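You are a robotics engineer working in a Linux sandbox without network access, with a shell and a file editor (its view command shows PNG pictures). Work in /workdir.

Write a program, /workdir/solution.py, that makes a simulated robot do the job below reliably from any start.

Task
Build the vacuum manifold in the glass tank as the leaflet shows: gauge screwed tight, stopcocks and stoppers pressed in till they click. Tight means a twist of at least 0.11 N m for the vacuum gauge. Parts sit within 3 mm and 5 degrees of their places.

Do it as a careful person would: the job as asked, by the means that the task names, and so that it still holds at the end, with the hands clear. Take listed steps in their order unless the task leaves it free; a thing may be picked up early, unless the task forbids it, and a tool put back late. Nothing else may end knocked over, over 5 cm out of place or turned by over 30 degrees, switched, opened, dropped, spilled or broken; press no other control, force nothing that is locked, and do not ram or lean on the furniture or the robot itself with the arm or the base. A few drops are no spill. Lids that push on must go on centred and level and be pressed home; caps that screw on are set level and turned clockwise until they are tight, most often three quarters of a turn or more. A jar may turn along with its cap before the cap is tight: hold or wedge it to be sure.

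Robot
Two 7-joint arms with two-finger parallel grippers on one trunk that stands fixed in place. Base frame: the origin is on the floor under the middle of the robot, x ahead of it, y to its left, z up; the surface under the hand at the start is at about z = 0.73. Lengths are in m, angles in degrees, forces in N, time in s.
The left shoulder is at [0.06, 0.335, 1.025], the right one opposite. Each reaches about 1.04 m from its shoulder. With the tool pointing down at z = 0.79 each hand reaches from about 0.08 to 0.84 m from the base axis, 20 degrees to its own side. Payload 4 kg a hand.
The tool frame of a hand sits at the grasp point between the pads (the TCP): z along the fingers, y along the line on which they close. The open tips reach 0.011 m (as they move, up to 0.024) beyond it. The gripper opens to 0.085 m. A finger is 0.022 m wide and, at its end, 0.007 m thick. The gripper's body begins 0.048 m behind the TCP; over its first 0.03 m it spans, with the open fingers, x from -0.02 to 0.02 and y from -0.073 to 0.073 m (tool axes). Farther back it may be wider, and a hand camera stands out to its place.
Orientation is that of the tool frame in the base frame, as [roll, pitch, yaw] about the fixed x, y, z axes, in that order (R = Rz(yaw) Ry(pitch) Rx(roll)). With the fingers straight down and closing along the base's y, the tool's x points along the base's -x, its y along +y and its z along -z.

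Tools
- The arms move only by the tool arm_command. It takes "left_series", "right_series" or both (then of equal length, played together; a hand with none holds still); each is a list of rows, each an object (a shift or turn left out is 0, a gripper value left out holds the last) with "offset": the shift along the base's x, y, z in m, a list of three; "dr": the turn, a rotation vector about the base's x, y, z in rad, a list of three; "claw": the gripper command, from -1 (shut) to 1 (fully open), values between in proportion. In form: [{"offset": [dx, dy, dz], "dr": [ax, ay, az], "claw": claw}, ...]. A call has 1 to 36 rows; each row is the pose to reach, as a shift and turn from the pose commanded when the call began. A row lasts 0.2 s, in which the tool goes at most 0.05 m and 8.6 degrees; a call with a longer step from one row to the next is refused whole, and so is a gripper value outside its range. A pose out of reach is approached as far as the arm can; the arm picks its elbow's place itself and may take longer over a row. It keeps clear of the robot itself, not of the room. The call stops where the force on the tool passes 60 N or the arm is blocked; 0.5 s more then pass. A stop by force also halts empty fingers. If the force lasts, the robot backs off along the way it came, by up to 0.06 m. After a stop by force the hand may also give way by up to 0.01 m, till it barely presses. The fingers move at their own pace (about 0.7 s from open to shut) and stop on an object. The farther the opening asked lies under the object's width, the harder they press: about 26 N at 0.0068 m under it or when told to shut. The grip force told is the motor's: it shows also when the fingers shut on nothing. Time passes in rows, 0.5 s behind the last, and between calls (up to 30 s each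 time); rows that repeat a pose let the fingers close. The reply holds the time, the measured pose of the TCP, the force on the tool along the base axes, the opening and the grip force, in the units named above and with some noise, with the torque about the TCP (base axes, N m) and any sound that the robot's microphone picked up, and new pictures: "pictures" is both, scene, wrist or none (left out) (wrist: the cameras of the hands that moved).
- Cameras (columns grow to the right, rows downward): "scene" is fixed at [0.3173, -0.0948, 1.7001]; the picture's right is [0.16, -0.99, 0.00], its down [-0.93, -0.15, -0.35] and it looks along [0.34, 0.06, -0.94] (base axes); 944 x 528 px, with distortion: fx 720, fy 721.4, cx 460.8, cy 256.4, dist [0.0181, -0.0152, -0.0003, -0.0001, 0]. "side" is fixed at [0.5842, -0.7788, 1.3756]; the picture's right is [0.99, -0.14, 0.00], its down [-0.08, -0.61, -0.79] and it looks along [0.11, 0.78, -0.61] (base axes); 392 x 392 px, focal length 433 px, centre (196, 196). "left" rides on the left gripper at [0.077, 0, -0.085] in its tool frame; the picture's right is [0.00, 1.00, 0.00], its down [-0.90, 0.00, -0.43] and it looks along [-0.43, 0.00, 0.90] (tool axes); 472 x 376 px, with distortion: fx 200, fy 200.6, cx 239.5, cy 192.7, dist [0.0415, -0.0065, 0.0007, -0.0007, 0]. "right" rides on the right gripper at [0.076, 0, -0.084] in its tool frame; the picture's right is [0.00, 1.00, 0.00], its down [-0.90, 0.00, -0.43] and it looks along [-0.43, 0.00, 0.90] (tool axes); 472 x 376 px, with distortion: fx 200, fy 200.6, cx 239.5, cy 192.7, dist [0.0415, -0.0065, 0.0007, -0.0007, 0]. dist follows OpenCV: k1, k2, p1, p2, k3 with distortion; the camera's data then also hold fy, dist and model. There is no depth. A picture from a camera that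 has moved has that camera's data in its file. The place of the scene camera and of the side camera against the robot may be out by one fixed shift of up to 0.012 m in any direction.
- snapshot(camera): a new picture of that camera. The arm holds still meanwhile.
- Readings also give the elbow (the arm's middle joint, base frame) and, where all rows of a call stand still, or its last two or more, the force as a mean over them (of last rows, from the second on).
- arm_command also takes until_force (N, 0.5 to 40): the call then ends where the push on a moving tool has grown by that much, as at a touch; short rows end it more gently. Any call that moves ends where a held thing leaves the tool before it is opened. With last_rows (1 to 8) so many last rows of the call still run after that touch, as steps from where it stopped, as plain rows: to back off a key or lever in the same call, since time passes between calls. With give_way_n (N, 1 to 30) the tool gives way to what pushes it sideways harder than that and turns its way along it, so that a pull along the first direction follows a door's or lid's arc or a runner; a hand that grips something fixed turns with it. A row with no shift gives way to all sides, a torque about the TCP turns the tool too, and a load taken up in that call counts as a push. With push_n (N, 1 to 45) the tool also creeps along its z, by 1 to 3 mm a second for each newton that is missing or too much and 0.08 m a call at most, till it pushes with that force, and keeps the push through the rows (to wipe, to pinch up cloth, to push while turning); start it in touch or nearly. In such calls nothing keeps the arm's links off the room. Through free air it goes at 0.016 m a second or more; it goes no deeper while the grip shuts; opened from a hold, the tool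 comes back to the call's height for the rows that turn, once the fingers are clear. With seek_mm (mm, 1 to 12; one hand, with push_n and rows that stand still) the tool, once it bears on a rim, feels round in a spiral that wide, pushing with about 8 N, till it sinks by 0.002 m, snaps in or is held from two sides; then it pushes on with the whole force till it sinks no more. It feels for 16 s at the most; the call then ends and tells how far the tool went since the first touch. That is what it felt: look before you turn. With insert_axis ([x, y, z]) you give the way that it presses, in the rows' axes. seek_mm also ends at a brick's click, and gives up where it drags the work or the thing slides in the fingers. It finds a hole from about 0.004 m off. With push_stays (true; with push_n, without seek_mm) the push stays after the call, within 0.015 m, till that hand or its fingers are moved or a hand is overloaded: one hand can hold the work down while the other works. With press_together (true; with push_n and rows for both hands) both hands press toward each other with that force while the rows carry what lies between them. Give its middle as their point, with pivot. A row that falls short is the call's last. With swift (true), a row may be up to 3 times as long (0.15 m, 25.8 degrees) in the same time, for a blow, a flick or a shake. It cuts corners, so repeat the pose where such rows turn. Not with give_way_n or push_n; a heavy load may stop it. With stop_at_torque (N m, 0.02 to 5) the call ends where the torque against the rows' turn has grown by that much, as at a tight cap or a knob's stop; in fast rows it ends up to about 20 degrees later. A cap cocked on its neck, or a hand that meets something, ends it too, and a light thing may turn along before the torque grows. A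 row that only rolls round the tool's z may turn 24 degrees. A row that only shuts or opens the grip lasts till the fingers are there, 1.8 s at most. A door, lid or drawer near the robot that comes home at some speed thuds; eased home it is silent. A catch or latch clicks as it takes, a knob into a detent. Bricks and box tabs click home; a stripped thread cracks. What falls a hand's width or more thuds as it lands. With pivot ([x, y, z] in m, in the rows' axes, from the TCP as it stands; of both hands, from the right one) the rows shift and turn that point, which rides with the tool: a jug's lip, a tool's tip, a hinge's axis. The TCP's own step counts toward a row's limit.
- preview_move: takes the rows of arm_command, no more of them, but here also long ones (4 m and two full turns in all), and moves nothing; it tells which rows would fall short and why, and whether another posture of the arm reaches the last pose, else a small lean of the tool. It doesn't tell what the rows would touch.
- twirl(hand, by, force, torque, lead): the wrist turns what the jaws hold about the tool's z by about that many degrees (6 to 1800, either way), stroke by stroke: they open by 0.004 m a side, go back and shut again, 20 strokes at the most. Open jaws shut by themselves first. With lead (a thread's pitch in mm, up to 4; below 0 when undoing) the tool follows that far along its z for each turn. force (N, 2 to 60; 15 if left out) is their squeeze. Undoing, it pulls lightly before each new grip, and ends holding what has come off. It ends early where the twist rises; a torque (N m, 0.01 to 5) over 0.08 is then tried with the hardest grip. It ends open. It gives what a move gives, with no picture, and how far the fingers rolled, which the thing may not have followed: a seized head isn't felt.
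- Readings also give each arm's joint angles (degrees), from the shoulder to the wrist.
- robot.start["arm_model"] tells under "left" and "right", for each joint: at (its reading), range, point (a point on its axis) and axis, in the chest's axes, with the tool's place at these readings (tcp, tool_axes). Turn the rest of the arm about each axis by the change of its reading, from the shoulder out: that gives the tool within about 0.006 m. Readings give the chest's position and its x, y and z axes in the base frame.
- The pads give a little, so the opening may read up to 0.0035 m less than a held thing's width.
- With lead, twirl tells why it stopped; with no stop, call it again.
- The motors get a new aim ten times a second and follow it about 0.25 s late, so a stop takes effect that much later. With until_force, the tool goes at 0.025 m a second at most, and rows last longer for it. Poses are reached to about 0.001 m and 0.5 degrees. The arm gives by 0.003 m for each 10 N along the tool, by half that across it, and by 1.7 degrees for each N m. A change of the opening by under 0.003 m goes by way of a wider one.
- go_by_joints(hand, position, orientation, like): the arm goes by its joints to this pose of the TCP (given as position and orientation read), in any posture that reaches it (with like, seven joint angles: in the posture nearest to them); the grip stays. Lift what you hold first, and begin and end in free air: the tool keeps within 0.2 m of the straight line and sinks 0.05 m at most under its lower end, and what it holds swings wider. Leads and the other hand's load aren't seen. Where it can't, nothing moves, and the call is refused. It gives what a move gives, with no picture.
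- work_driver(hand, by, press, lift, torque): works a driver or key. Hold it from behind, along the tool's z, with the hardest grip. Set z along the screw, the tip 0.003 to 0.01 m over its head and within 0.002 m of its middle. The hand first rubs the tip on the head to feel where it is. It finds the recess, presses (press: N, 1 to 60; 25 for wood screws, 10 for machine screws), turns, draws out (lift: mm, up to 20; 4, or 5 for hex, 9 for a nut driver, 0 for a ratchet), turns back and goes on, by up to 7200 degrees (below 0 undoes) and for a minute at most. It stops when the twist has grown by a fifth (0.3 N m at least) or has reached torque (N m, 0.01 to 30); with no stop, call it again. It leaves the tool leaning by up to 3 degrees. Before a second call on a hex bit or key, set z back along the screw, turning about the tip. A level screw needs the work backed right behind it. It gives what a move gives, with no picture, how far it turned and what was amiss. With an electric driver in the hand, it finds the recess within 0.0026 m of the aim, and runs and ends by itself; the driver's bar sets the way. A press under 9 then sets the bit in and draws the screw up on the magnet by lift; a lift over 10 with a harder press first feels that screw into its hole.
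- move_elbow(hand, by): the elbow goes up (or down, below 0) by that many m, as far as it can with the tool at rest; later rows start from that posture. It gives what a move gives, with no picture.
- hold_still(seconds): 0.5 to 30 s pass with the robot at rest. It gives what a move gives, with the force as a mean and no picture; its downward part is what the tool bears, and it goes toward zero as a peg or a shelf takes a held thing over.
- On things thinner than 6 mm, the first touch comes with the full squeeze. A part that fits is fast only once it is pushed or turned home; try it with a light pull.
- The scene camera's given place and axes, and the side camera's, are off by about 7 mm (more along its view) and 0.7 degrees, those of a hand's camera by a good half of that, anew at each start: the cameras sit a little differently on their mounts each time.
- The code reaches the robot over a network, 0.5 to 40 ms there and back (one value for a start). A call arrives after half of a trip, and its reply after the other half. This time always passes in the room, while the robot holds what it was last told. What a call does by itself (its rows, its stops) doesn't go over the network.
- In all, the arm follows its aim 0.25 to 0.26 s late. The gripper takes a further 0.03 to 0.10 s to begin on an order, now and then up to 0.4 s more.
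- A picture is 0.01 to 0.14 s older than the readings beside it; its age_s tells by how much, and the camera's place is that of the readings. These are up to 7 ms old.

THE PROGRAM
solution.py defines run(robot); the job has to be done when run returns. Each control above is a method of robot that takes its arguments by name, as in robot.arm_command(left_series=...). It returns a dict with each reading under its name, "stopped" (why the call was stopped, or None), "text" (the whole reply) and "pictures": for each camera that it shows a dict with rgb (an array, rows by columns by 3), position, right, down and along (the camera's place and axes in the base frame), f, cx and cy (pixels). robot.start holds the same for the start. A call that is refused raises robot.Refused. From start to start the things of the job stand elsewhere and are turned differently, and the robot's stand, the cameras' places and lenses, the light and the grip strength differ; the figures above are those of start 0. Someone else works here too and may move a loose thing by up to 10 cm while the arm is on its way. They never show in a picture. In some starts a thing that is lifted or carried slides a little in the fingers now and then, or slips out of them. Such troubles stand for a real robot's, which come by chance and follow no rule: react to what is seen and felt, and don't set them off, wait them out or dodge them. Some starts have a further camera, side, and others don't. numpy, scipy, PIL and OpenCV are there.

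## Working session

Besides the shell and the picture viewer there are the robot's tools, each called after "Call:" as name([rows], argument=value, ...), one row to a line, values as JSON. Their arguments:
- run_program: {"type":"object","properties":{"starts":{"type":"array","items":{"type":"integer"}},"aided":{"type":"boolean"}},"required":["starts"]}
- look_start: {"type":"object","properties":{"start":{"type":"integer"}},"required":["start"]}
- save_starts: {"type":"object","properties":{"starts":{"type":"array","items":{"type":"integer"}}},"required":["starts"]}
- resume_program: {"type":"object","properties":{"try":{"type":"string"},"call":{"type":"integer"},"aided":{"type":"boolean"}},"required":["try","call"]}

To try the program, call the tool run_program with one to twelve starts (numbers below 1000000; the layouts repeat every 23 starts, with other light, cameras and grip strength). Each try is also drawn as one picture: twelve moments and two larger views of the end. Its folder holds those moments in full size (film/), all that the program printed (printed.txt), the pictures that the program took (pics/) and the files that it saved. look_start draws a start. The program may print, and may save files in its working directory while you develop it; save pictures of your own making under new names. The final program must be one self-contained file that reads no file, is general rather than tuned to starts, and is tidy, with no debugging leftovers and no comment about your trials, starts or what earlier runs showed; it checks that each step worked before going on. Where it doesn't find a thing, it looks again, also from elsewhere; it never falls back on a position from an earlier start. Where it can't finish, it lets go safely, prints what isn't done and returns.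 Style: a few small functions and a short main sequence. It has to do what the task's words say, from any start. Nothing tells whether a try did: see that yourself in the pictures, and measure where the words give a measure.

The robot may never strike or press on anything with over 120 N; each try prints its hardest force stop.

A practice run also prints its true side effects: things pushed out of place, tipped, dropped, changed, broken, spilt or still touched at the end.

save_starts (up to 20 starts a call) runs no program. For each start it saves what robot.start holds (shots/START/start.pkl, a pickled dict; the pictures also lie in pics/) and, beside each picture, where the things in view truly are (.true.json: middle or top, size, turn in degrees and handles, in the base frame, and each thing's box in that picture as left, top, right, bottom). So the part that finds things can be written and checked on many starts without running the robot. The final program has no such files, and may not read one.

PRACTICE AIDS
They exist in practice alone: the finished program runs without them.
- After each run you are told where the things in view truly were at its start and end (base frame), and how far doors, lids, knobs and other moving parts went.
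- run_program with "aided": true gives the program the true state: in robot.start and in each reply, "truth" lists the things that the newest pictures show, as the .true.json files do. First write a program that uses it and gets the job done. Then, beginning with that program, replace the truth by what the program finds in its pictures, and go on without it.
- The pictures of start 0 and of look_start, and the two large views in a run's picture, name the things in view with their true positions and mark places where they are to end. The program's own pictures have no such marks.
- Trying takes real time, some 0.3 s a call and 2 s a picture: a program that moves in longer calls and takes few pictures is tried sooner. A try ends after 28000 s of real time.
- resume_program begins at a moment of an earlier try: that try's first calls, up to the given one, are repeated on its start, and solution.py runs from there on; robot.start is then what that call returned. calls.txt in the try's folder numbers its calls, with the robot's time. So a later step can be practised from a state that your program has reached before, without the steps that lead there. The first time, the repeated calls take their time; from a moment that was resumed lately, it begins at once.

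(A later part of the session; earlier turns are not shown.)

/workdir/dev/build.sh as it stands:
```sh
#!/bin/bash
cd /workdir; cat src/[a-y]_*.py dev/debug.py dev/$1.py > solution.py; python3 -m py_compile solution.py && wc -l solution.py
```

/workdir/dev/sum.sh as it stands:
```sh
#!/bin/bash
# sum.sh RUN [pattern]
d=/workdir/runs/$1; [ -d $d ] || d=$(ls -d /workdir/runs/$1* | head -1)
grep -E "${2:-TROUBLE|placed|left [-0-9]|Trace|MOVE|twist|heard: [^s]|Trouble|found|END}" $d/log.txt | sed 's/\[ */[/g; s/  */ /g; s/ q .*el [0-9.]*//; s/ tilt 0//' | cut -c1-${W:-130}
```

```bash
cat /tmp/bash_jobs.1000/ad76e037f5af/stdout /tmp/bash_jobs.1000/ad76e037f5af/stderr
```

```text
0 130s | tubbe[640 145]:r10/16 gauge[710 -398]/180:r23/125>table90 gauge[521 31]/90:l8/55 screwr38/0 stock[736 -90]:r10/8 stock[904 -283]:r20/35>parts
1 97s stock[804 148]:l14/16>parts | screwl39/0 stock[690 -44]:r12/0>parts stock[754 -202]:l11/35 stock[665 0]:l9/0 stoer[633 -219]:r8/35 stoer[812 -53]:l9/35
2 75s stock[750 3]:r15/16>parts | tubbe[650 193]:l8/8 screwl39/0 stock[763 -309]:r9/0 stock[817 -214]:r10/16
3 118s | tubbe[536 166]:l8/0 tubbe[511 192]:l11/8 cover[716 -194]:l10/16 screwl39/0 stock[744 -122]:r15/8>table stock[807 46]:l22/16>table stock[854 17]:r24/45>parts stock[791 -99]:r11/35 stoer[723 -291]:r9/35
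4 111s stoer[794 176]:l12/8>table stock[796 -2]:l17/25>table | tubbe[717 282]:l10/16 screwl21/8 stock[511 -218]:r12/0>parts stock[672 -87]:l8/8 stock[869 -234]:r13/35 stoer[509 -172]:r8/16
5 153s stoer[797 47]:l16/25>table | tubbe[722 176]:l12/35 gaset[553 26]:l8/0 screwl18/15 stock[643 -230]:l15/35 stock[689 -179]:r8/16 stock[864 -242]:r16/25>parts yelow[796 361]/90:l19/90>table90 yelow[519 0]/90:r9/55 stoer[623 63]:r8/16 stoer[723 -112]:r10/35
6 79s | tubbe[654 311]:l8/8 screwl39/0 stoer[812 -240]:r8/16
7 84s | tubbe[670 192]:l12/35 gauge[578 2]/89:l11/90>table90 screwl18/8 stock[439 -146]:l8/16 stock[454 -203]:r12/35 stoer[823 -261]:r8/35 stoer[788 -217]:r9/16 stoer[515 -87]/91:r16/35>table
8 45s stoer[740 -20]:r8/8>table | screwl39/0
9 38s | tubbe[650 306]:l9/0 tubbe[650 270]:l9/0 screwl39/0 stock[627 -319]:r11/16 stoer[843 -230]:r8/35 stoer[721 -287]:r9/35
10 40s | gaset[520 73]:l10/0 screwl39/0 stock[584 -235]:r9/16 stock[818 -215]:r8/16 stoer[769 -168]:r8/16 stoer[755 -30]:l8/16
11 50s stoer[754 100]:l8/8>table purle[749 25]:l9/16>tube | tubbe[642 249]:l8/8 screwl39/0 stoer[792 -247]:r8/8
12 117s stock[733 23]:l10/8>parts | tubbe[651 270]:l8/0 screwr39/0 stock[761 -133]:r8/8 stock[730 -87]:r14/8>parts stoer[639 -288]:r9/35
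13 78s | tubbe[661 323]:l10/0 screwr39/0 stock[727 -86]:r8/0 stock[824 -269]:r8/16
14 137s stoer[750 -44]:rPINCH18 10/12>table purle[750 5]:r8/16>parts stock[765 -212]/90:rPINCH15 11/124>table90 | tubbe[666 238]:l10/16 screwr38/0 stock[660 -365]:r10/8 stock[777 -262]:r8/8 stock[453 -290]/90:r34/90>table90 stock[492 -4]/90:r24/35>parts
15 80s stoer[753 74]:l8/8>table | screwl39/0 stock[751 128]:l10/8 stock[656 -64]:r9/8
16 89s stoer[749 -9]:l17/16>table | tubbe[636 336]:l9/16 screwl39/0
17 86s stoer[738 5]:l8/8>table | tubbe[651 270]:l10/8 screwl39/0
18 132s stock[749 -44]:r14/8>parts stoer[754 88]:l8/8>table | tubbe[644 270]:l10/16 screwl22/8 stoer[509 11]/90:r20/90>table90 stoer[533 -76]/90:r16/35
19 99s stock[732 -16]:r10/8>parts purle[740 133]/87:lPINCH16 14/123>table87 stock[710 117]/88:lPINCH23 12/88>table88 | tubbe[650 306]:l8/8 gauge[555 -8]:r6/0>parts screwl39/0 stock[559 319]/88:l28/90>table90 stock[497 -125]/90:r15/35 purle[440 120]/87:l8/55
20 61s | tubbe[482 157]:l8/0 tubbe[533 106]:r10/8 screwr38/0 stock[711 83]:l8/0 stock[916 -213]:r20/35>parts stock[817 -194]:r9/16 stock[950 -82]:r16/55 stoer[796 -33]:l15/35
21 52s | screwl38/0 stock[648 -153]:r8/16 stoer[556 -133]/180:r34/135>table90 stoer[512 -1]/90:r11/55
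22 53s | tubbe[533 104]:r9/0 screwr39/0 stock[479 -117]:l10/16 stock[791 -9]:r18/25>parts stock[791 -170]:r8/8 stock[926 -92]:r18/35 stoer[748 24]:r11/16

real	17m2.222s
user	30m42.074s
sys	1m47.329s
```

```bash
cd /workdir; bash dev/build.sh m2
```

```text
2038 solution.py
```

Call:
run_program(starts=[19,20,21,22,17,3], aided=true)

```text
start 19: the program ran to its end; ended at 1560 s after 998 calls; force stops 1, the hardest at 60 N; side effects: none; picture: runs/038_start19/film.png
truly, at the start (base frame, m): manifold tank middle [0.655, 0.027, 0.778], turned -90.0 degrees; collecting rack middle [0.508, 0.235, 0.77], turned -176.0 degrees; tank gasket middle [0.546, 0.034, 0.735], turned -86.0 degrees; manifold cover middle [0.516, -0.194, 0.739], turned -89.0 degrees; collecting tube middle [0.652, 0.306, 0.771], turned -90.0 degrees; orange cartridge middle [0.828, 0.281, 0.765], turned 22.0 degrees; collecting tube middle [0.652, 0.27, 0.771], turned -90.0 degrees; green cartridge middle [0.776, 0.33, 0.765], turned 91.0 degrees; collecting tube middle [0.652, 0.234, 0.771], turned -90.0 degrees; purple cartridge middle [0.741, 0.132, 0.739], turned -167.0 degrees; collecting tube middle [0.652, 0.198, 0.771], turned -90.0 degrees; yellow cartridge middle [0.751, 0.076, 0.765], turned -98.0 degrees; vacuum gauge middle [0.557, -0.01, 0.75], turned -102.0 degrees; stopcock middle [0.731, -0.018, 0.746], turned -80.0 degrees; cartridge stopper middle [0.583, -0.162, 0.739], turned 20.0 degrees; stopcock middle [0.71, 0.118, 0.74], turned -76.0 degrees
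truly, at the end (base frame, m): manifold tank middle [0.655, 0.027, 0.778], turned -90.0 degrees; collecting rack middle [0.656, 0.027, 0.782], turned 90.0 degrees; tank gasket middle [0.655, 0.027, 0.825], turned -90.0 degrees; manifold cover middle [0.655, 0.027, 0.835], turned 89.0 degrees; collecting tube middle [0.656, -0.013, 0.783], turned 180.0 degrees; orange cartridge middle [0.828, 0.281, 0.765], turned 22.0 degrees; collecting tube middle [0.656, 0.067, 0.783], turned -1.0 degrees; green cartridge middle [0.776, 0.33, 0.765], turned 91.0 degrees; collecting tube middle [0.656, -0.046, 0.783], turned 90.0 degrees; purple cartridge middle [0.433, 0.122, 0.738], turned 135.0 degrees; collecting tube middle [0.656, 0.101, 0.783], turned -90.0 degrees; yellow cartridge middle [0.751, 0.076, 0.765], turned -98.0 degrees; vacuum gauge middle [0.655, 0.027, 0.856], turned 107.0 degrees; stopcock middle [0.652, -0.013, 0.852], turned -91.0 degrees; cartridge stopper middle [0.583, -0.162, 0.739], turned 20.0 degrees; stopcock middle [0.709, 0.117, 0.74], turned -80.0 degrees
Not finished: the stopcock was not where it had been. Not done: stopcock, orange, green, purple, yellow, stopper, stopper, stopper, stopper
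real 1839

start 20: the program ran to its end; ended at 1542 s after 973 calls; force stops 0; side effects: none; picture: runs/038_start20/film.png
truly, at the start (base frame, m): manifold tank middle [0.656, -0.013, 0.778], turned -45.0 degrees; collecting rack middle [0.398, 0.034, 0.77], turned 152.0 degrees; tank gasket middle [0.552, -0.123, 0.735], turned -41.0 degrees; manifold cover middle [0.726, -0.31, 0.739], turned 151.0 degrees; collecting tube middle [0.457, 0.182, 0.771], turned -45.0 degrees; orange cartridge middle [0.443, 0.216, 0.765], turned 61.0 degrees; collecting tube middle [0.482, 0.157, 0.771], turned -45.0 degrees; green cartridge middle [0.672, 0.114, 0.765], turned 83.0 degrees; collecting tube middle [0.508, 0.132, 0.771], turned -45.0 degrees; purple cartridge middle [0.431, 0.118, 0.765], turned 52.0 degrees; collecting tube middle [0.533, 0.106, 0.771], turned -45.0 degrees; yellow cartridge middle [0.593, 0.27, 0.765], turned -98.0 degrees; vacuum gauge middle [0.625, -0.115, 0.75], turned -159.0 degrees; stopcock middle [0.951, -0.085, 0.746], turned 28.0 degrees; cartridge stopper middle [0.479, 0.073, 0.739], turned 133.0 degrees; stopcock middle [0.71, 0.086, 0.746], turned -147.0 degrees
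truly, at the end (base frame, m): manifold tank middle [0.656, -0.013, 0.778], turned -45.0 degrees; collecting rack middle [0.655, -0.014, 0.782], turned 135.0 degrees; tank gasket middle [0.657, -0.012, 0.825], turned 135.0 degrees; manifold cover middle [0.657, -0.012, 0.835], turned -45.0 degrees; collecting tube middle [0.603, 0.038, 0.783], turned -19.0 degrees; orange cartridge middle [0.605, 0.039, 0.893], turned -166.0 degrees; collecting tube middle [0.628, 0.014, 0.783], turned -150.0 degrees; green cartridge middle [0.629, 0.016, 0.893], turned -171.0 degrees; collecting tube middle [0.684, -0.042, 0.783], turned -154.0 degrees; purple cartridge middle [0.685, -0.04, 0.893], turned -40.0 degrees; collecting tube middle [0.707, -0.066, 0.783], turned 136.0 degrees; yellow cartridge middle [0.708, -0.064, 0.869], turned -98.0 degrees; vacuum gauge middle [0.657, -0.012, 0.856], turned 156.0 degrees; stopcock middle [0.856, -0.146, 0.752], turned -107.0 degrees; cartridge stopper middle [0.605, 0.039, 0.931], turned -93.0 degrees; stopcock middle [0.627, 0.014, 0.852], turned -45.0 degrees
Not sure: a stopcock does not show clearly in its place, nor anywhere else.
Not sure: a yellow does not show clearly in its place, nor anywhere else.
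Not finished: there is no way to take the stopper to its place. Not done: stopper
real 2009

start 21: the program ran to its end; ended at 1349 s after 818 calls; force stops 0; side effects: none; picture: runs/038_start21/film.png
truly, at the start (base frame, m): manifold tank middle [0.652, 0.118, 0.778], turned -90.0 degrees; collecting rack middle [0.513, 0.414, 0.77], turned 13.0 degrees; tank gasket middle [0.511, 0.111, 0.735], turned -89.0 degrees; manifold cover middle [0.512, -0.098, 0.739], turned -88.0 degrees; collecting tube middle [0.652, 0.406, 0.771], turned -90.0 degrees; orange cartridge middle [0.749, -0.002, 0.765], turned 89.0 degrees; collecting tube middle [0.652, 0.37, 0.771], turned -90.0 degrees; green cartridge middle [0.727, 0.183, 0.765], turned 79.0 degrees; collecting tube middle [0.652, 0.334, 0.771], turned -90.0 degrees; purple cartridge middle [0.51, 0.261, 0.765], turned 148.0 degrees; collecting tube middle [0.652, 0.298, 0.771], turned -90.0 degrees; yellow cartridge middle [0.792, 0.379, 0.765], turned 46.0 degrees; vacuum gauge middle [0.869, -0.15, 0.75], turned 13.0 degrees; stopcock middle [0.687, -0.206, 0.746], turned -95.0 degrees; cartridge stopper middle [0.504, 0.131, 0.739], turned -1.0 degrees; stopcock middle [0.451, -0.113, 0.746], turned 37.0 degrees
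truly, at the end (base frame, m): manifold tank middle [0.652, 0.118, 0.778], turned -90.0 degrees; collecting rack middle [0.652, 0.117, 0.782], turned 90.0 degrees; tank gasket middle [0.652, 0.117, 0.825], turned -90.0 degrees; manifold cover middle [0.652, 0.117, 0.835], turned -90.0 degrees; collecting tube middle [0.652, 0.044, 0.783], turned 90.0 degrees; orange cartridge middle [0.652, 0.19, 0.893], turned 45.0 degrees; collecting tube middle [0.653, 0.077, 0.783], turned -1.0 degrees; green cartridge middle [0.652, 0.157, 0.893], turned -11.0 degrees; collecting tube middle [0.652, 0.157, 0.783], turned -1.0 degrees; purple cartridge middle [0.652, 0.077, 0.893], turned -122.0 degrees; collecting tube middle [0.652, 0.19, 0.783], turned 90.0 degrees; yellow cartridge middle [0.651, 0.044, 0.893], turned -29.0 degrees; vacuum gauge middle [0.652, 0.117, 0.856], turned 43.0 degrees; stopcock middle [0.649, 0.044, 0.852], turned -91.0 degrees; cartridge stopper middle [0.652, 0.19, 0.931], turned 104.0 degrees; stopcock middle [0.649, 0.157, 0.852], turned -91.0 degrees
real 1690

start 22: the program ran to its end; ended at 956 s after 583 calls; force stops 0; side effects: none; picture: runs/038_start22/film.png
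truly, at the start (base frame, m): manifold tank middle [0.653, -0.037, 0.778], turned -57.0 degrees; collecting rack middle [0.386, 0.046, 0.77], turned 153.0 degrees; tank gasket middle [0.561, -0.108, 0.735], turned -45.0 degrees; manifold cover middle [0.718, -0.265, 0.739], turned -45.0 degrees; collecting tube middle [0.457, 0.182, 0.771], turned -45.0 degrees; orange cartridge middle [0.488, 0.06, 0.765], turned -77.0 degrees; collecting tube middle [0.482, 0.157, 0.771], turned -45.0 degrees; green cartridge middle [0.545, 0.298, 0.765], turned -145.0 degrees; collecting tube middle [0.508, 0.132, 0.771], turned -45.0 degrees; purple cartridge middle [0.62, 0.179, 0.765], turned 77.0 degrees; collecting tube middle [0.533, 0.106, 0.771], turned -45.0 degrees; yellow cartridge middle [0.432, -0.093, 0.765], turned -107.0 degrees; vacuum gauge middle [0.584, -0.209, 0.75], turned 114.0 degrees; stopcock middle [0.789, -0.007, 0.746], turned -112.0 degrees; cartridge stopper middle [0.733, -0.196, 0.739], turned 30.0 degrees; stopcock middle [0.477, -0.115, 0.746], turned -120.0 degrees
truly, at the end (base frame, m): manifold tank middle [0.653, -0.037, 0.778], turned -57.0 degrees; collecting rack middle [0.654, -0.038, 0.782], turned 124.0 degrees; tank gasket middle [0.653, -0.037, 0.825], turned 123.0 degrees; manifold cover middle [0.653, -0.037, 0.835], turned 123.0 degrees; collecting tube middle [0.613, 0.023, 0.783], turned -57.0 degrees; orange cartridge middle [0.613, 0.025, 0.893], turned 61.0 degrees; collecting tube middle [0.632, -0.005, 0.783], turned -148.0 degrees; green cartridge middle [0.631, -0.003, 0.893], turned -83.0 degrees; collecting tube middle [0.675, -0.071, 0.783], turned -165.0 degrees; purple cartridge middle [0.675, -0.07, 0.893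], turned 64.0 degrees; collecting tube middle [0.695, -0.099, 0.783], turned 123.0 degrees; yellow cartridge middle [0.692, -0.098, 0.893], turned 1.0 degrees; vacuum gauge middle [0.653, -0.037, 0.856], turned 176.0 degrees; stopcock middle [0.672, -0.072, 0.852], turned -55.0 degrees; cartridge stopper middle [0.631, -0.003, 0.931], turned 63.0 degrees; stopcock middle [0.611, 0.023, 0.852], turned -57.0 degrees
real 1240

start 17: the program ran to its end; ended at 952 s after 580 calls; force stops 0; side effects: none; picture: runs/038_start17/film.png
truly, at the start (base frame, m): manifold tank middle [0.657, 0.04, 0.778], turned -94.0 degrees; collecting rack middle [0.553, 0.236, 0.77], turned -90.0 degrees; tank gasket middle [0.52, 0.027, 0.735], turned -90.0 degrees; manifold cover middle [0.524, -0.226, 0.739], turned 132.0 degrees; collecting tube middle [0.652, 0.306, 0.771], turned -90.0 degrees; orange cartridge middle [0.626, 0.349, 0.765], turned 104.0 degrees; collecting tube middle [0.652, 0.27, 0.771], turned -90.0 degrees; green cartridge middle [0.754, 0.277, 0.765], turned -97.0 degrees; collecting tube middle [0.652, 0.234, 0.771], turned -90.0 degrees; purple cartridge middle [0.844, 0.291, 0.765], turned 49.0 degrees; collecting tube middle [0.652, 0.198, 0.771], turned -90.0 degrees; yellow cartridge middle [0.497, 0.247, 0.765], turned 122.0 degrees; vacuum gauge middle [0.786, -0.233, 0.75], turned 107.0 degrees; stopcock middle [0.589, -0.106, 0.746], turned 67.0 degrees; cartridge stopper middle [0.564, 0.007, 0.739], turned -34.0 degrees; stopcock middle [0.761, -0.145, 0.746], turned 140.0 degrees
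truly, at the end (base frame, m): manifold tank middle [0.63, 0.027, 0.778], turned -92.0 degrees; collecting rack middle [0.63, 0.026, 0.782], turned 89.0 degrees; tank gasket middle [0.631, 0.027, 0.825], turned -92.0 degrees; manifold cover middle [0.63, 0.026, 0.835], turned 87.0 degrees; collecting tube middle [0.628, -0.047, 0.783], turned 89.0 degrees; orange cartridge middle [0.633, 0.099, 0.893], turned 176.0 degrees; collecting tube middle [0.629, -0.015, 0.783], turned 178.0 degrees; green cartridge middle [0.632, 0.066, 0.893], turned -40.0 degrees; collecting tube middle [0.631, 0.066, 0.783], turned -1.0 degrees; purple cartridge middle [0.629, -0.014, 0.893], turned 17.0 degrees; collecting tube middle [0.632, 0.098, 0.783], turned -91.0 degrees; yellow cartridge middle [0.627, -0.047, 0.893], turned -166.0 degrees; vacuum gauge middle [0.63, 0.026, 0.856], turned 75.0 degrees; stopcock middle [0.626, -0.014, 0.852], turned -93.0 degrees; cartridge stopper middle [0.627, -0.047, 0.931], turned 69.0 degrees; stopcock middle [0.624, -0.047, 0.852], turned -92.0 degrees
real 1182

start 3: the program ran to its end; ended at 1060 s after 677 calls; force stops 0; side effects: none; picture: runs/038_start3/film.png
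truly, at the start (base frame, m): manifold tank middle [0.662, 0.069, 0.778], turned -52.0 degrees; collecting rack middle [0.403, 0.112, 0.77], turned 82.0 degrees; tank gasket middle [0.566, -0.011, 0.735], turned -39.0 degrees; manifold cover middle [0.718, -0.194, 0.739], turned -45.0 degrees; collecting tube middle [0.462, 0.245, 0.771], turned -46.0 degrees; orange cartridge middle [0.529, 0.337, 0.765], turned 175.0 degrees; collecting tube middle [0.487, 0.219, 0.771], turned -46.0 degrees; green cartridge middle [0.46, 0.326, 0.765], turned -144.0 degrees; collecting tube middle [0.512, 0.193, 0.771], turned -46.0 degrees; purple cartridge middle [0.595, 0.39, 0.765], turned 104.0 degrees; collecting tube middle [0.537, 0.167, 0.771], turned -46.0 degrees; yellow cartridge middle [0.669, 0.19, 0.765], turned 122.0 degrees; vacuum gauge middle [0.816, -0.183, 0.75], turned -136.0 degrees; stopcock middle [0.855, 0.02, 0.746], turned -153.0 degrees; cartridge stopper middle [0.542, -0.14, 0.739], turned 7.0 degrees; stopcock middle [0.51, -0.087, 0.746], turned -155.0 degrees
truly, at the end (base frame, m): manifold tank middle [0.662, 0.069, 0.778], turned -52.0 degrees; collecting rack middle [0.661, 0.068, 0.782], turned -52.0 degrees; tank gasket middle [0.662, 0.069, 0.825], turned -53.0 degrees; manifold cover middle [0.661, 0.069, 0.835], turned -53.0 degrees; collecting tube middle [0.637, 0.1, 0.783], turned -141.0 degrees; orange cartridge middle [0.617, 0.127, 0.893], turned -73.0 degrees; collecting tube middle [0.685, 0.036, 0.783], turned 119.0 degrees; green cartridge middle [0.637, 0.101, 0.893], turned -137.0 degrees; collecting tube middle [0.616, 0.126, 0.783], turned -53.0 degrees; purple cartridge middle [0.685, 0.037, 0.893], turned 51.0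 degrees; collecting tube middle [0.706, 0.01, 0.783], turned 15.0 degrees; yellow cartridge middle [0.705, 0.011, 0.893], turned 174.0 degrees; vacuum gauge middle [0.661, 0.069, 0.856], turned -111.0 degrees; stopcock middle [0.703, 0.009, 0.852], turned -50.0 degrees; cartridge stopper middle [0.617, 0.127, 0.931], turned 165.0 degrees; stopcock middle [0.635, 0.099, 0.852], turned -53.0 degrees
real 1364
```

```bash
cd /workdir; for s in 19 20; do echo == $s; W=150 bash dev/sum.sh 038_start$s 'TROUBLE|TAKEN|heard: [^s]|out of reach|END|MOVE.*(None|stand|stopcock)|placed stopc|force on the tool pass'; done
```

```text
== 19
[66 148] MOVE stopcock [733.1 -17.3 746.5] 0 right 10.2 lean 8 open 36.5 36.5 to ('parts stand', array([640.4, -144.3, 736.7]), 0)
[88 186] TROUBLE there is no way to move the purple aside
[102 210] MOVE purple [741. 132.8 738.2] 88 leftPINCH16 13.2 lean 124 open 38 38 to (None, array([450.4, 152.9, 737.6]), 88)
[109 226] TROUBLE the fingers met something on their way to the purple
[122 236] MOVE purple [740.7 133.2 738.3] 88 leftPINCH60 11.8 lean 95 open 71 82 to (None, array([473.4, 109.4, 737.6]), 88)
[261 440] MOVE gauge [556.6 -9.7 750. ] 0 right 5.7 lean 0 open 59.7 59.7 to ('parts stand', array([640.4, -180. , 737. ]), 0)
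[272 456] TROUBLE the stopcock was not where it had been
[355 572] TROUBLE the gasket was not where it had been
[474 786] MOVE stopcock [578.9 -119.4 746.5] 0 left 1.1 lean 0 open 36.5 36.5 to seat
[493 817] placed stopcock 0.92 True [-0.3 -0.1 0. ] [0. 0. 0.] T?
[494 817] MOVE stopcock [447.6 35.5 746.5] 0 left 4.7 lean 0 open 36.5 36.5 to seat
[514 847] placed stopcock 0.91 True [-0.2 0. 0. ] [0. 0. -1.6] T?
[517 852] MOVE stopcock [640.7 -144.2 753.2] 0 right 9.1 lean 8 open 36.5 36.5 to seat
[534 878] placed stopcock 0.9 True [0.1 -0.6 0. ] [0. 0. -0.9] T[0.2 0.1 0.5] dyaw 0.7
[534 878] TROUBLE there is no way to take the stopcock to its place
[659 1055] MOVE stopcock [634. 62.2 851.2] 87 leftPINCH34 5.1 lean 87 open 39 56 to (None, array([529.8, 19.1, 736.8]), 87)
[661 1068] TROUBLE the stopcock was not where it had been
[797 1230] MOVE stopcock [644.7 110.9 860.5] 0 left 7.3 lean 8 open 36.5 36.5 to seat
[799 1237] TROUBLE the stopcock was not where it had been
[863 1335] MOVE stopcock [460.3 -370.4 737.7] 108 rightPINCH34 3.7 lean 108 open 56 56 to (None, array([533.5, 24.3, 749.1]), 108)
[864 1338] r arm 11 p [465.7 -370.6 859.4] w 56.4 F [-1.1, -0.9, 3.3] Mz -0.07 stops so far: 1, the hardest at 60 N stopped in row 11 (right hand): th
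[864 1338] TROUBLE the right hand was stopped on its way
[865 1338] MOVE stopcock [460.3 -370.4 737.7] 108 rightPINCH34 3.7 lean 108 open 56 56 to (None, array([533.5, 24.3, 749.1]), 108)
[867 1351] TROUBLE the stopcock was not where it had been
[995 1552] MOVE stopcock [363. -288.5 746.5] 0 right 6.4 lean 8 open 36.5 36.5 to seat
[997 1558] TROUBLE the stopcock was not where it had been
[998 1560] END
== 20
[73 140] TROUBLE there is no way to move the stopper aside
[82 153] TROUBLE there is no way to move the stopper aside
[91 165] TROUBLE there is no way to move the stopper aside
[187 347] TROUBLE the tube stands a little otherwise than planned for
[235 410] TROUBLE the tube did not go in
[288 474] TROUBLE the tube did not go in
[432 731] MOVE stopcock [747.6 -204.5 746.5] 0 right 3.8 lean 0 open 36.5 36.5 to seat
[452 770] placed stopcock 0.64 True [0. 0.4 0. ] [0. 0. -3.7] T?
[461 780] r arm 3 p [605.7 39.6 886.2] w 14.6 F [-0.8, -0.6, 2.5] Mz 0.03 heard: pop
[465 784] placed stopcock 0.64 True [0.1 -0.2 0. ] [0. 0. -1.9] T?
[468 790] MOVE stopcock [711.6 83.2 746.5] 0 left 9.1 lean 0 open 36.5 36.5 to seat
[491 831] placed stopcock 0.9 True [-0.8 0.3 0. ] [0. 0. -0.1] T[-0.3 0.1 0.5] dyaw 0.5
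[493 840] MOVE stopcock [916.3 -213.5 746.5] 0 right 20.4 lean 35 open 36.5 36.5 to ('parts stand', array([817.9, -195. , 736.7]), 0)
[527 882] MOVE stopcock [817.5 -195. 753.2] 0 right 8.8 lean 16 open 36.5 36.5 to seat
[548 911] placed stopcock 0.83 True [0.3 -0.6 0. ] [0. 0. -2.8] T?
[559 925] r arm 3 p [683.2 -38. 884.6] w 14.8 F [-0.1, 0.4, 0.5] Mz 0.0 heard: pop
[564 931] placed stopcock 0.71 True [0.8 0.3 0. ] [0. 0. 1.2] T?
[565 931] MOVE stopcock [949.6 -82.5 746.5] 0 right 16.4 lean 55 open 36.5 36.5 to seat
[579 951] hold stopcock 0.09 slid 0.56 11.6 TAKEN change [-4. -0. 10.3] [-2.4 10.1 1.4] was T[-2.1 1.4 0. ] dyaw -9.4 is T[-4.9 2.8 9.6] tilt 0 dyaw -
[590 968] r arm 1 p [703.7 -60.7 889.4] w 36.7 F [0.0, -0.4, 0.8] Mz -0.04 heard: thud
[601 976] placed stopcock 0.07 False [2.7 5.2 0. ] [0. 0. 10.4] T?
[624 1010] TROUBLE the tank was not where it had been
[828 1284] MOVE stopper [793.8 -221.5 738.8] 88 right 23.2 lean 90 open 28.8 39.8 to (None, array([481.6, -21.4, 738.8]), 90)
[887 1385] TROUBLE there is no way to take the stopper to its place
[904 1411] TROUBLE there is no way to take the stopper to its place
[921 1441] TROUBLE there is no way to take the stopper to its place
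[938 1471] TROUBLE there is no way to take the stopper to its place
[955 1502] TROUBLE there is no way to take the stopper to its place
[972 1533] TROUBLE there is no way to take the stopper to its place
[973 1542] END
```

```bash
cd /workdir; W=150 bash dev/sum.sh 038_start19 'found|TROUBLE|MOVE|seen  ' | head -75
```

```text
[55 79] found rack [507.4 235.3 769.8] 0 0.87 None T[0.6 -0.3 0.2] dyaw -0.1
[55 79] found gasket [546.1 34.2 735.5] 0 0.84 None T[-0.1 -0.2 -0.5] dyaw 0.1
[55 79] found parts stand [679.7 -198.4 737.5] 0 0.79 None 
[55 79] found tank [654.3 27. 778. ] 0 0.78 None T[0.7 0. 0. ] dyaw -0.0
[55 79] found cover [515.4 -193.9 739. ] 0 0.77 None T[0.6 -0.1 0. ] dyaw -0.1
[55 79] found tube stand [680.1 252.3 743.5] 0 0.65 None 
[55 79] found stopper [582.6 -161.8 739.3] 0 0.91 None T[0.4 -0.2 -0.3]
[55 79] found yellow [750.8 76.2 764.9] 0 0.86 None T[0.2 -0.2 0.1]
[55 79] found stopcock [578.9 -119.4 746.5] 0 0.86 None T?
[55 79] found stopper [606.2 -282.2 739.3] 0 0.84 None T?
[55 79] found stopcock [447.5 35.3 746.5] 0 0.83 None T?
[55 79] found stopper [453.7 -264.3 739.3] 0 0.82 None T?
[55 79] found stopper [465.4 -42.2 739.3] 0 0.81 None T?
[55 79] found orange [828.1 281.1 764.9] 0 0.78 None T[-0.1 -0.1 0.1]
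[55 79] found tube [652.2 198. 771. ] 0 0.77 None T[-0.2 -0. 0. ]
[55 79] found tube [652.1 233.9 771. ] 0 0.76 None T[-0.1 0.1 0. ]
[55 79] found tube [652. 269.9 771. ] 0 0.68 None T[-0. 0.1 0. ]
[55 79] found gauge [556.6 -9.6 750. ] 0 0.68 None T[0.4 -0.4 0. ]
[55 79] found stopcock [733. -17.2 746.5] 0 0.62 None T[0.6 -0.3 -0.5] dyaw -1.0
[55 79] found green [776.1 329.4 764.9] 0 0.62 None T[-0.1 0.6 0.1]
[55 79] found tube [651.9 305.7 771. ] 0 0.59 None T[0.1 0.3 0. ]
[55 79] found purple [740.6 132.8 738.6] 88 0.59 None T[0.4 -0.8 0.4] tilt 89
[64 117] found purple [740.7 133.1 738.2] 88 0.63 [0.2 0.2 -0.1] T[0.3 -1.1 0.8] tilt 89
[64 117] found stopcock [709.2 117.1 739.5] 91 0.51 None T[0.6 1.6 3.1] tilt 88 dyaw 0.0
[66 148] MOVE stopcock [733.1 -17.3 746.5] 0 right 10.2 lean 8 open 36.5 36.5 to ('parts stand', array([640.4, -144.3, 736.7]), 0)
[88 186] TROUBLE there is no way to move the purple aside
[101 210] found purple [741. 132.8 738.2] 88 0.63 [0.1 -0.3 0. ] T[0. -0.8 0.8] tilt 89
[101 210] found stopcock [637.7 -217.4 753.2] 0 0.42 [-87.5 -338.5 -3.1] T?
[102 210] MOVE purple [741. 132.8 738.2] 88 leftPINCH16 13.2 lean 124 open 38 38 to (None, array([450.4, 152.9, 737.6]), 88)
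[109 226] TROUBLE the fingers met something on their way to the purple
[121 236] found purple [740.7 133.2 738.3] 88 0.59 [-0.3 -0. 3.8] T[0.3 -1.2 0.7] tilt 89
[122 236] MOVE purple [740.7 133.2 738.3] 88 leftPINCH60 11.8 lean 95 open 71 82 to (None, array([473.4, 109.4, 737.6]), 88)
[151 275] found purple [433.2 122.8 737.6] 89 0.61 [-15.8 37.5 -0.7] T[-0.2 -0.8 0.4] tilt 90
[152 275] MOVE rack [507.6 235.4 769.8] 0 left 1.1 lean 0 open 36 36 to seat
[170 313] MOVE tube [652. 197.9 771. ] 0 left 5.7 lean 0 open 38 21 to seat
[192 342] MOVE tube [652. 233.9 771. ] 0 left 7.6 lean 8 open 38 21 to seat
[204 359] seen stopcock 0.39 was 0.62 [0.6 0.4 0. ] 0.3 T[-0.3 -1.1 -0.2] dyaw -0.4
[214 372] MOVE tube [652. 270. 771.] 0 left 2.2 lean 0 open 38 38 to seat
[238 406] MOVE tube [652. 305.8 771. ] 0 left 2.7 lean 0 open 38 38 to seat
[261 440] MOVE gauge [556.6 -9.7 750. ] 0 right 5.7 lean 0 open 59.7 59.7 to ('parts stand', array([640.4, -180. , 737. ]), 0)
[272 456] seen stopcock 0.16 was 0.42 [2.5 -3.4 0. ] 1.1 T?
[272 456] TROUBLE the stopcock was not where it had been
[286 474] found parts stand [679.8 -198.2 737.5] 0 0.73 [-0. -0.3 0. ] 
[286 474] found stopcock [640.7 -144.2 753.2] 0 0.87 [0.4 -0.2 0. ] T[-0.1 -0.5 -0.2] dyaw -0.6
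[323 520] found stopcock [937.2 -163.4 737.3] 108 0.4 None T?
[351 566] MOVE gasket [546.4 34.2 735.5] 0 left 4.5 lean 0 open 71 82 to seat
[355 572] TROUBLE the gasket was not where it had been
[367 582] found gasket [560.2 119.1 735.5] 0 0.91 [13.9 84.9 0. ] T[-0.2 -0.1 -0.5] dyaw 0.0
[367 582] found stopcock [447.6 35.5 746.5] 0 0.84 [0.3 0.3 0. ] T?
[368 582] MOVE gasket [560.2 119.1 735.5] 0 left 5.8 lean 0 open 82 82 to seat
[388 616] MOVE cover [515.4 -193.7 739. ] 0 right 2.5 lean 0 open 82 82 to seat
[409 653] MOVE gauge [641. -179.4 757. ] 0 right 1.7 lean 8 open 59.7 59.7 to seat
[474 786] MOVE stopcock [578.9 -119.4 746.5] 0 left 1.1 lean 0 open 36.5 36.5 to seat
[494 817] MOVE stopcock [447.6 35.5 746.5] 0 left 4.7 lean 0 open 36.5 36.5 to seat
[517 852] MOVE stopcock [640.7 -144.2 753.2] 0 right 9.1 lean 8 open 36.5 36.5 to seat
[534 878] TROUBLE there is no way to take the stopcock to its place
[658 1055] found stopcock [634. 62.2 851.2] 87 0.7 None T?
[659 1055] MOVE stopcock [634. 62.2 851.2] 87 leftPINCH34 5.1 lean 87 open 39 56 to (None, array([529.8, 19.1, 736.8]), 87)
[661 1068] TROUBLE the stopcock was not where it had been
[796 1230] found stopcock [644.7 110.9 860.5] 0 0.4 None T?
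[797 1230] MOVE stopcock [644.7 110.9 860.5] 0 left 7.3 lean 8 open 36.5 36.5 to seat
[799 1237] TROUBLE the stopcock was not where it had been
[861 1317] found stopcock [460.3 -370.4 737.7] 108 0.45 None T?
[863 1335] MOVE stopcock [460.3 -370.4 737.7] 108 rightPINCH34 3.7 lean 108 open 56 56 to (None, array([533.5, 24.3, 749.1]), 108)
[864 1338] TROUBLE the right hand was stopped on its way
[865 1338] MOVE stopcock [460.3 -370.4 737.7] 108 rightPINCH34 3.7 lean 108 open 56 56 to (None, array([533.5, 24.3, 749.1]), 108)
[867 1351] TROUBLE the stopcock was not where it had been
[993 1544] found stopcock [363. -288.5 746.5] 0 0.4 None T?
[995 1552] MOVE stopcock [363. -288.5 746.5] 0 right 6.4 lean 8 open 36.5 36.5 to seat
[997 1558] TROUBLE the stopcock was not where it had been
```

View /workdir/runs/038_start19/film.png

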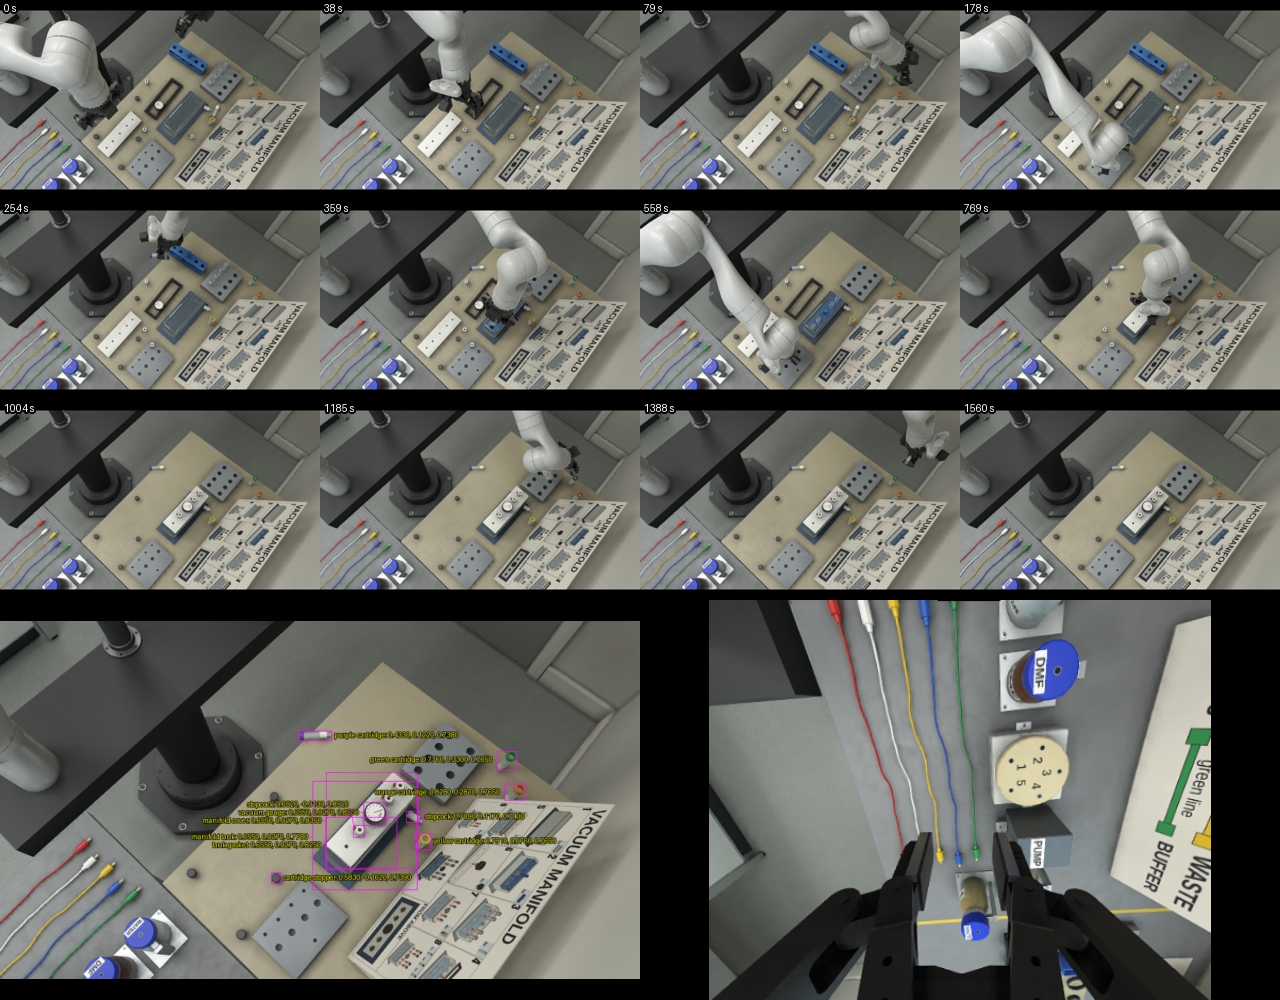

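```bash
cd /workdir; sed -n 1,202p src/c_view.py
```

```text
# ---------------------------------------------------------------- pictures

def camera_pose(picture):
    axes = np.column_stack([picture[k] for k in ('right', 'down', 'along')])
    return frame(np.array(picture['position']) * 1000, Rotation.from_matrix(axes).as_matrix())


class View:
    """A picture from a hand's camera with the lens's distortion taken out. The camera is said to ride in its
    socket on the tool; mount is the shift and turn by which it sits otherwise."""

    def __init__(self, hand, picture, tool, opening, socket, mount):
        lens = np.array([[picture['f'], 0, picture['cx'] - 0.5],
                         [0, picture.get('fy', picture['f']), picture['cy'] - 0.5], [0, 0, 1]])
        size = picture['rgb'].shape[1::-1]
        maps = cv2.initUndistortRectifyMap(lens, np.array(picture.get('dist', [0] * 5), float), None, lens, size,
                                           cv2.CV_32FC1)
        self.rgb = cv2.remap(picture['rgb'], *maps, cv2.INTER_CUBIC, borderMode=cv2.BORDER_REPLICATE)
        self.valid = (maps[0] > 1) & (maps[0] < size[0] - 2) & (maps[1] > 1) & (maps[1] < size[1] - 2)
        self.hand, self.lens, self.smooth = hand, lens, cv2.GaussianBlur(np.float32(self.rgb), (0, 0), 0.5)
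        self.given, self.tool = tool @ socket, tool
        self.remount(mount)
        self.valid &= ~self.fingers(tool, opening)

    def fingers(self, tool, opening):
        """The pixels that the hand itself may cover."""
        tip, half = fingertip(opening), opening / 2
        pad = [(11, half, tip), (11, half + 8, tip), (-11, half, tip), (11, half, tip - 38), (11, half + 14, tip - 25)]
        links = [(12, half + 1, tip - 36), (14, half + 24, tip - 28), (14, 80, -48), (14, 80, -80), (20, 9, -62)]
        palm = [(20, 0, -48), (20, 40, -48), (20, 40, -80), (20, 0, -80)]
        mask = np.zeros(self.valid.shape, np.uint8)
        for corners, side in itertools.product((pad, links, palm), (-1, 1)):
            pixels = self.pixels(apply(tool, np.multiply(corners, [1, side, 1])))
            cv2.fillConvexPoly(mask, cv2.convexHull(np.int32(pixels)), 1)
        return cv2.dilate(mask, np.ones((5, 5))) > 0

    def remount(self, mount):
        self.mount, self.pose = mount, self.given @ frame(mount[:3], turn(mount[3:]))
        self.eye, self.on_hand = self.pose[:3, 3], inv(self.tool) @ self.pose

    def in_hand(self):
        """The same view in the frame of the tool."""
        view = copy.copy(self)
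        view.pose, view.eye = self.on_hand, self.on_hand[:3, 3]
        return view

    def shows(self, points, things):
        return self.sees(self.pixels(points)) & ~hidden(self.eye, points, things)

    def pixels(self, points, pose=None):
        seen = local(self.pose if pose is None else pose, points) @ self.lens.T
        return seen[..., :2] / np.maximum(seen[..., 2:], 1)

    def bearings(self, pixels):
        return unit(np.c_[pixels, np.ones(len(pixels))] @ inv(self.lens).T)

    def rays(self, pixels):
        return self.bearings(pixels) @ self.pose[:3, :3].T

    def sees(self, pixels):
        column, row = np.moveaxis(np.rint(np.clip(pixels, 0, np.array(self.valid.shape[::-1]) - 1)).astype(int), -1, 0)
        return self.valid[row, column]

    def worth(self, points, distance, pose=None):
        """How well the camera, here or at the given poses, sees each point: 1 from within that distance."""
        far = norm(local(self.pose if pose is None else pose, points))
        return self.sees(self.pixels(points, pose)) * np.minimum(distance / far, 1) ** 3


def sample(image, pixels):
    rows = np.float32(pixels).reshape(len(pixels), -1, 2)
    return cv2.remap(image, rows, None, cv2.INTER_LINEAR).reshape(pixels.shape[:-1] + image.shape[2:])


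def find_edges(view, thing, things, reach):
    """For the thing's visible edge points: the point, the way in space in which a shift of 1 mm moves it by
    the most pixels across its edge, how many pixels off the picture has that edge, and how strong it is."""
    points, along = thing.shape.outline(local(thing.pose, view.eye))
    points, along = apply(thing.pose, points), along @ thing.pose[:3, :3].T
    keep = view.shows(points, [thing] + [t for t in things if t is not thing])
    points, along = points[keep], along[keep]
    if not len(points):
        return np.zeros((0, 8))
    pixels = view.pixels(points)
    across = unit(view.pixels(points + along * 0.1) - pixels)[:, ::-1] * [1, -1]
    gain = np.sum((view.pixels(points[:, None] + np.eye(3) * 0.1) - pixels[:, None]) * across[:, None], -1) * 10
    steps = np.arange(-reach - 1, reach + 1.1, 0.5)
    profile = sample(view.smooth, pixels[:, None] + across[:, None] * steps[:, None])
    slope, steps = norm(profile[:, 2:] - profile[:, :-2]), steps[1:-1]
    before, here, after = slope[:, :-2], slope[:, 1:-1], slope[:, 2:]
    peaks = here * (here >= before) * (here > after)
    best = np.arange(len(points)), np.argmax(peaks * np.exp(-(steps[1:-1] / reach) ** 2), 1)
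    between = (after - before)[best] / np.maximum((2 * here - before - after)[best], 1e-3) / 4
    return np.c_[points, gain, steps[1:-1][best[1]] + np.clip(between, -0.3, 0.3), peaks[best]]


def slopes_of(rows, about):
    """How many pixels each edge point moves for a shift along, and a turn about, x, y and z."""
    return np.c_[rows[:, 3:6], np.radians(np.cross(rows[:, :3] - about, rows[:, 3:6]))]


def best_step(slopes, rows, reach, moved=0):
    """The step that best closes the offsets of the edges, strays aside, and how well each edge then agrees."""
    off, strength, step = rows[:, 6], np.minimum(rows[:, 7] / 20, 1), np.zeros(slopes.shape[1])
    for width in (reach, reach / 2, reach / 3):
        weights = strength ** 2 / (1 + ((off - slopes @ step) / width) ** 2) ** 2
        step = np.linalg.solve(slopes.T * weights @ slopes + np.eye(len(step)), slopes.T @ (weights * off) - moved)
    return step, strength * (np.abs(off - slopes @ step) < 0.8)


def fit(thing, views, things, slack, reaches=(4, 3, 2, 1.5), pads=None):
    """Move the thing, by the motions in slack, till its edges lie on those of the pictures. Returns the share
    of its edges that the pictures show: if it is large or held between pads, the lesser of two directions'."""
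    about, moved = thing.middle if pads is None else pads, 0
    for reach in reaches:
        rows = np.concatenate([find_edges(view, thing, things, reach) for view in views])
        if len(rows) < 12:
            return 0
        step, agreement = best_step(slopes_of(rows, about) @ slack.T, rows, reach, moved)
        shift, turning = np.split(step @ slack, 2)
        thing.pose, moved, about = shifted(turned(thing.pose, turning, about), shift), moved + step, about + shift
    if thing.shape.small and pads is None:
        return agreement.mean()
    across = (unit(rows[:, 3:6]) @ (views[0] if thing.shape.small else thing).pose[:3, :2]) ** 2
    return min((agreement @ across + 5 * agreement.mean()) / (across.sum(0) + 5))


def best_fit(thing, starts, views, things, pads=None):
    """A copy of the thing, fitted from the best of these pairs of a pose and a slack; a far move counts against one."""
    options = [Thing(thing.kind, pose) for pose, _ in starts]
    for option, (_, slack) in zip(options, starts):
        option.score = fit(option, views, things, slack, pads=pads)
        option.score -= np.interp(norm(option.skin - thing.skin).max(), (1.5, 6, 40), (0, 0.08, 0.25))
    return max(options, key=lambda option: option.score)


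def nearest_views(views, point, things, count):
    return sorted((v for v in views if v.shows(point[None], things)[0]), key=lambda v: norm(v.eye - point))[:count]


def refine(views, things):
    """Fit the places of the things and the mounts of the cameras, all at once, to the views."""
    usual, slacks = np.array([2, 2, 2, 0.2, 0.2, 0.2]), [slack_of(thing) for thing in things]
    cuts = np.cumsum([6, 6] + [len(slack) for slack in slacks])
    for reach in (3, 2, 1.5, 1.5):
        rows, slopes = [], []
        for i, thing in enumerate(things):
            for view in nearest_views(views, thing.middle, [t for t in things if t is not thing], 10):
                rows.append(find_edges(view, thing, things, reach))
                slopes.append(np.zeros((len(rows[-1]), cuts[-1])))
                parts, axes = np.split(slopes[-1], cuts, 1), np.kron(np.eye(2), view.pose[:3, :3])
                parts[list(HANDS).index(view.hand)][:] = -slopes_of(rows[-1], view.eye) @ axes * usual
                parts[2 + i][:] = slopes_of(rows[-1], thing.middle) @ slacks[i].T
        steps = np.split(best_step(np.concatenate(slopes), np.concatenate(rows), reach)[0], cuts)
        for view in views:
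            view.remount(view.mount + steps[list(HANDS).index(view.hand)] * usual)
        for thing, slack, step in zip(things, slacks, steps[2:]):
            thing.pose = shifted(turned(thing.pose, (step @ slack)[3:], thing.middle), (step @ slack)[:3])


def matches(views):
    """Features that two views share: the views' numbers, the two bearings and how exact they are."""
    sift = cv2.SIFT_create(contrastThreshold=0.015, enable_precise_upscale=True)
    found = [sift.detectAndCompute(cv2.cvtColor(v.rgb, cv2.COLOR_RGB2GRAY), np.uint8(v.valid)) for v in views]
    rows = []
    for i, j in itertools.combinations(range(len(views)), 2):
        for best, second in cv2.BFMatcher().knnMatch(found[i][1], found[j][1], k=2):
            if best.distance < 0.75 * second.distance:
                a, b = found[i][0][best.queryIdx], found[j][0][best.trainIdx]
                rows.append((i, j, *views[i].bearings([a.pt])[0], *views[j].bearings([b.pt])[0],
                             norm([1.4, a.size / 4, b.size / 4]) / views[i].lens[0, 0]))
    rows = np.array(rows)
    return rows[:, 0].astype(int), rows[:, 1].astype(int), rows[:, 2:5], rows[:, 5:8], rows[:, 8]


def calibrate(views):
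    """Work out how each camera truly sits on its hand. Returns the places of the features that tell it."""
    i, j, a, b, blur = matches(views)

    def rays(mounts):
        for view in views:
            view.remount(dict(zip(HANDS, mounts.reshape(2, 6)))[view.hand])
        poses = np.array([view.pose for view in views])
        return (poses[i, :3, 3], poses[j, :3, 3] - poses[i, :3, 3],
                np.einsum('nij,nj->ni', poses[i, :3, :3], a), np.einsum('nij,nj->ni', poses[j, :3, :3], b))

    def misses(mounts):
        _, base, one, two = rays(mounts)
        first, second = np.cross(unit(base), one), np.cross(unit(base), two)
        return np.sum(first * two, 1) / np.sqrt(np.sum(first ** 2 + second ** 2, 1) / 2 + 1e-9) / blur

    mounts, usual = np.zeros(12), np.tile([6, 6, 6, 0.6, 0.6, 0.6], 2)
    for gate in (15, 3, 0.8):
        good = np.abs(misses(mounts)) < gate
        mounts = least_squares(lambda m: np.r_[misses(m)[good], 0.2 * m / usual], mounts, loss='cauchy',
                               f_scale=gate / 4, x_scale=usual).x
    eye, base, one, two = rays(mounts)
    normal = np.cross(one, two)
    far = np.sum(np.cross(base, two) * normal, 1) / np.maximum(norm(normal) ** 2, 1e-9)
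    return (eye + one * far[:, None])[good & (far > 50) & (norm(normal) > 0.15)]
```

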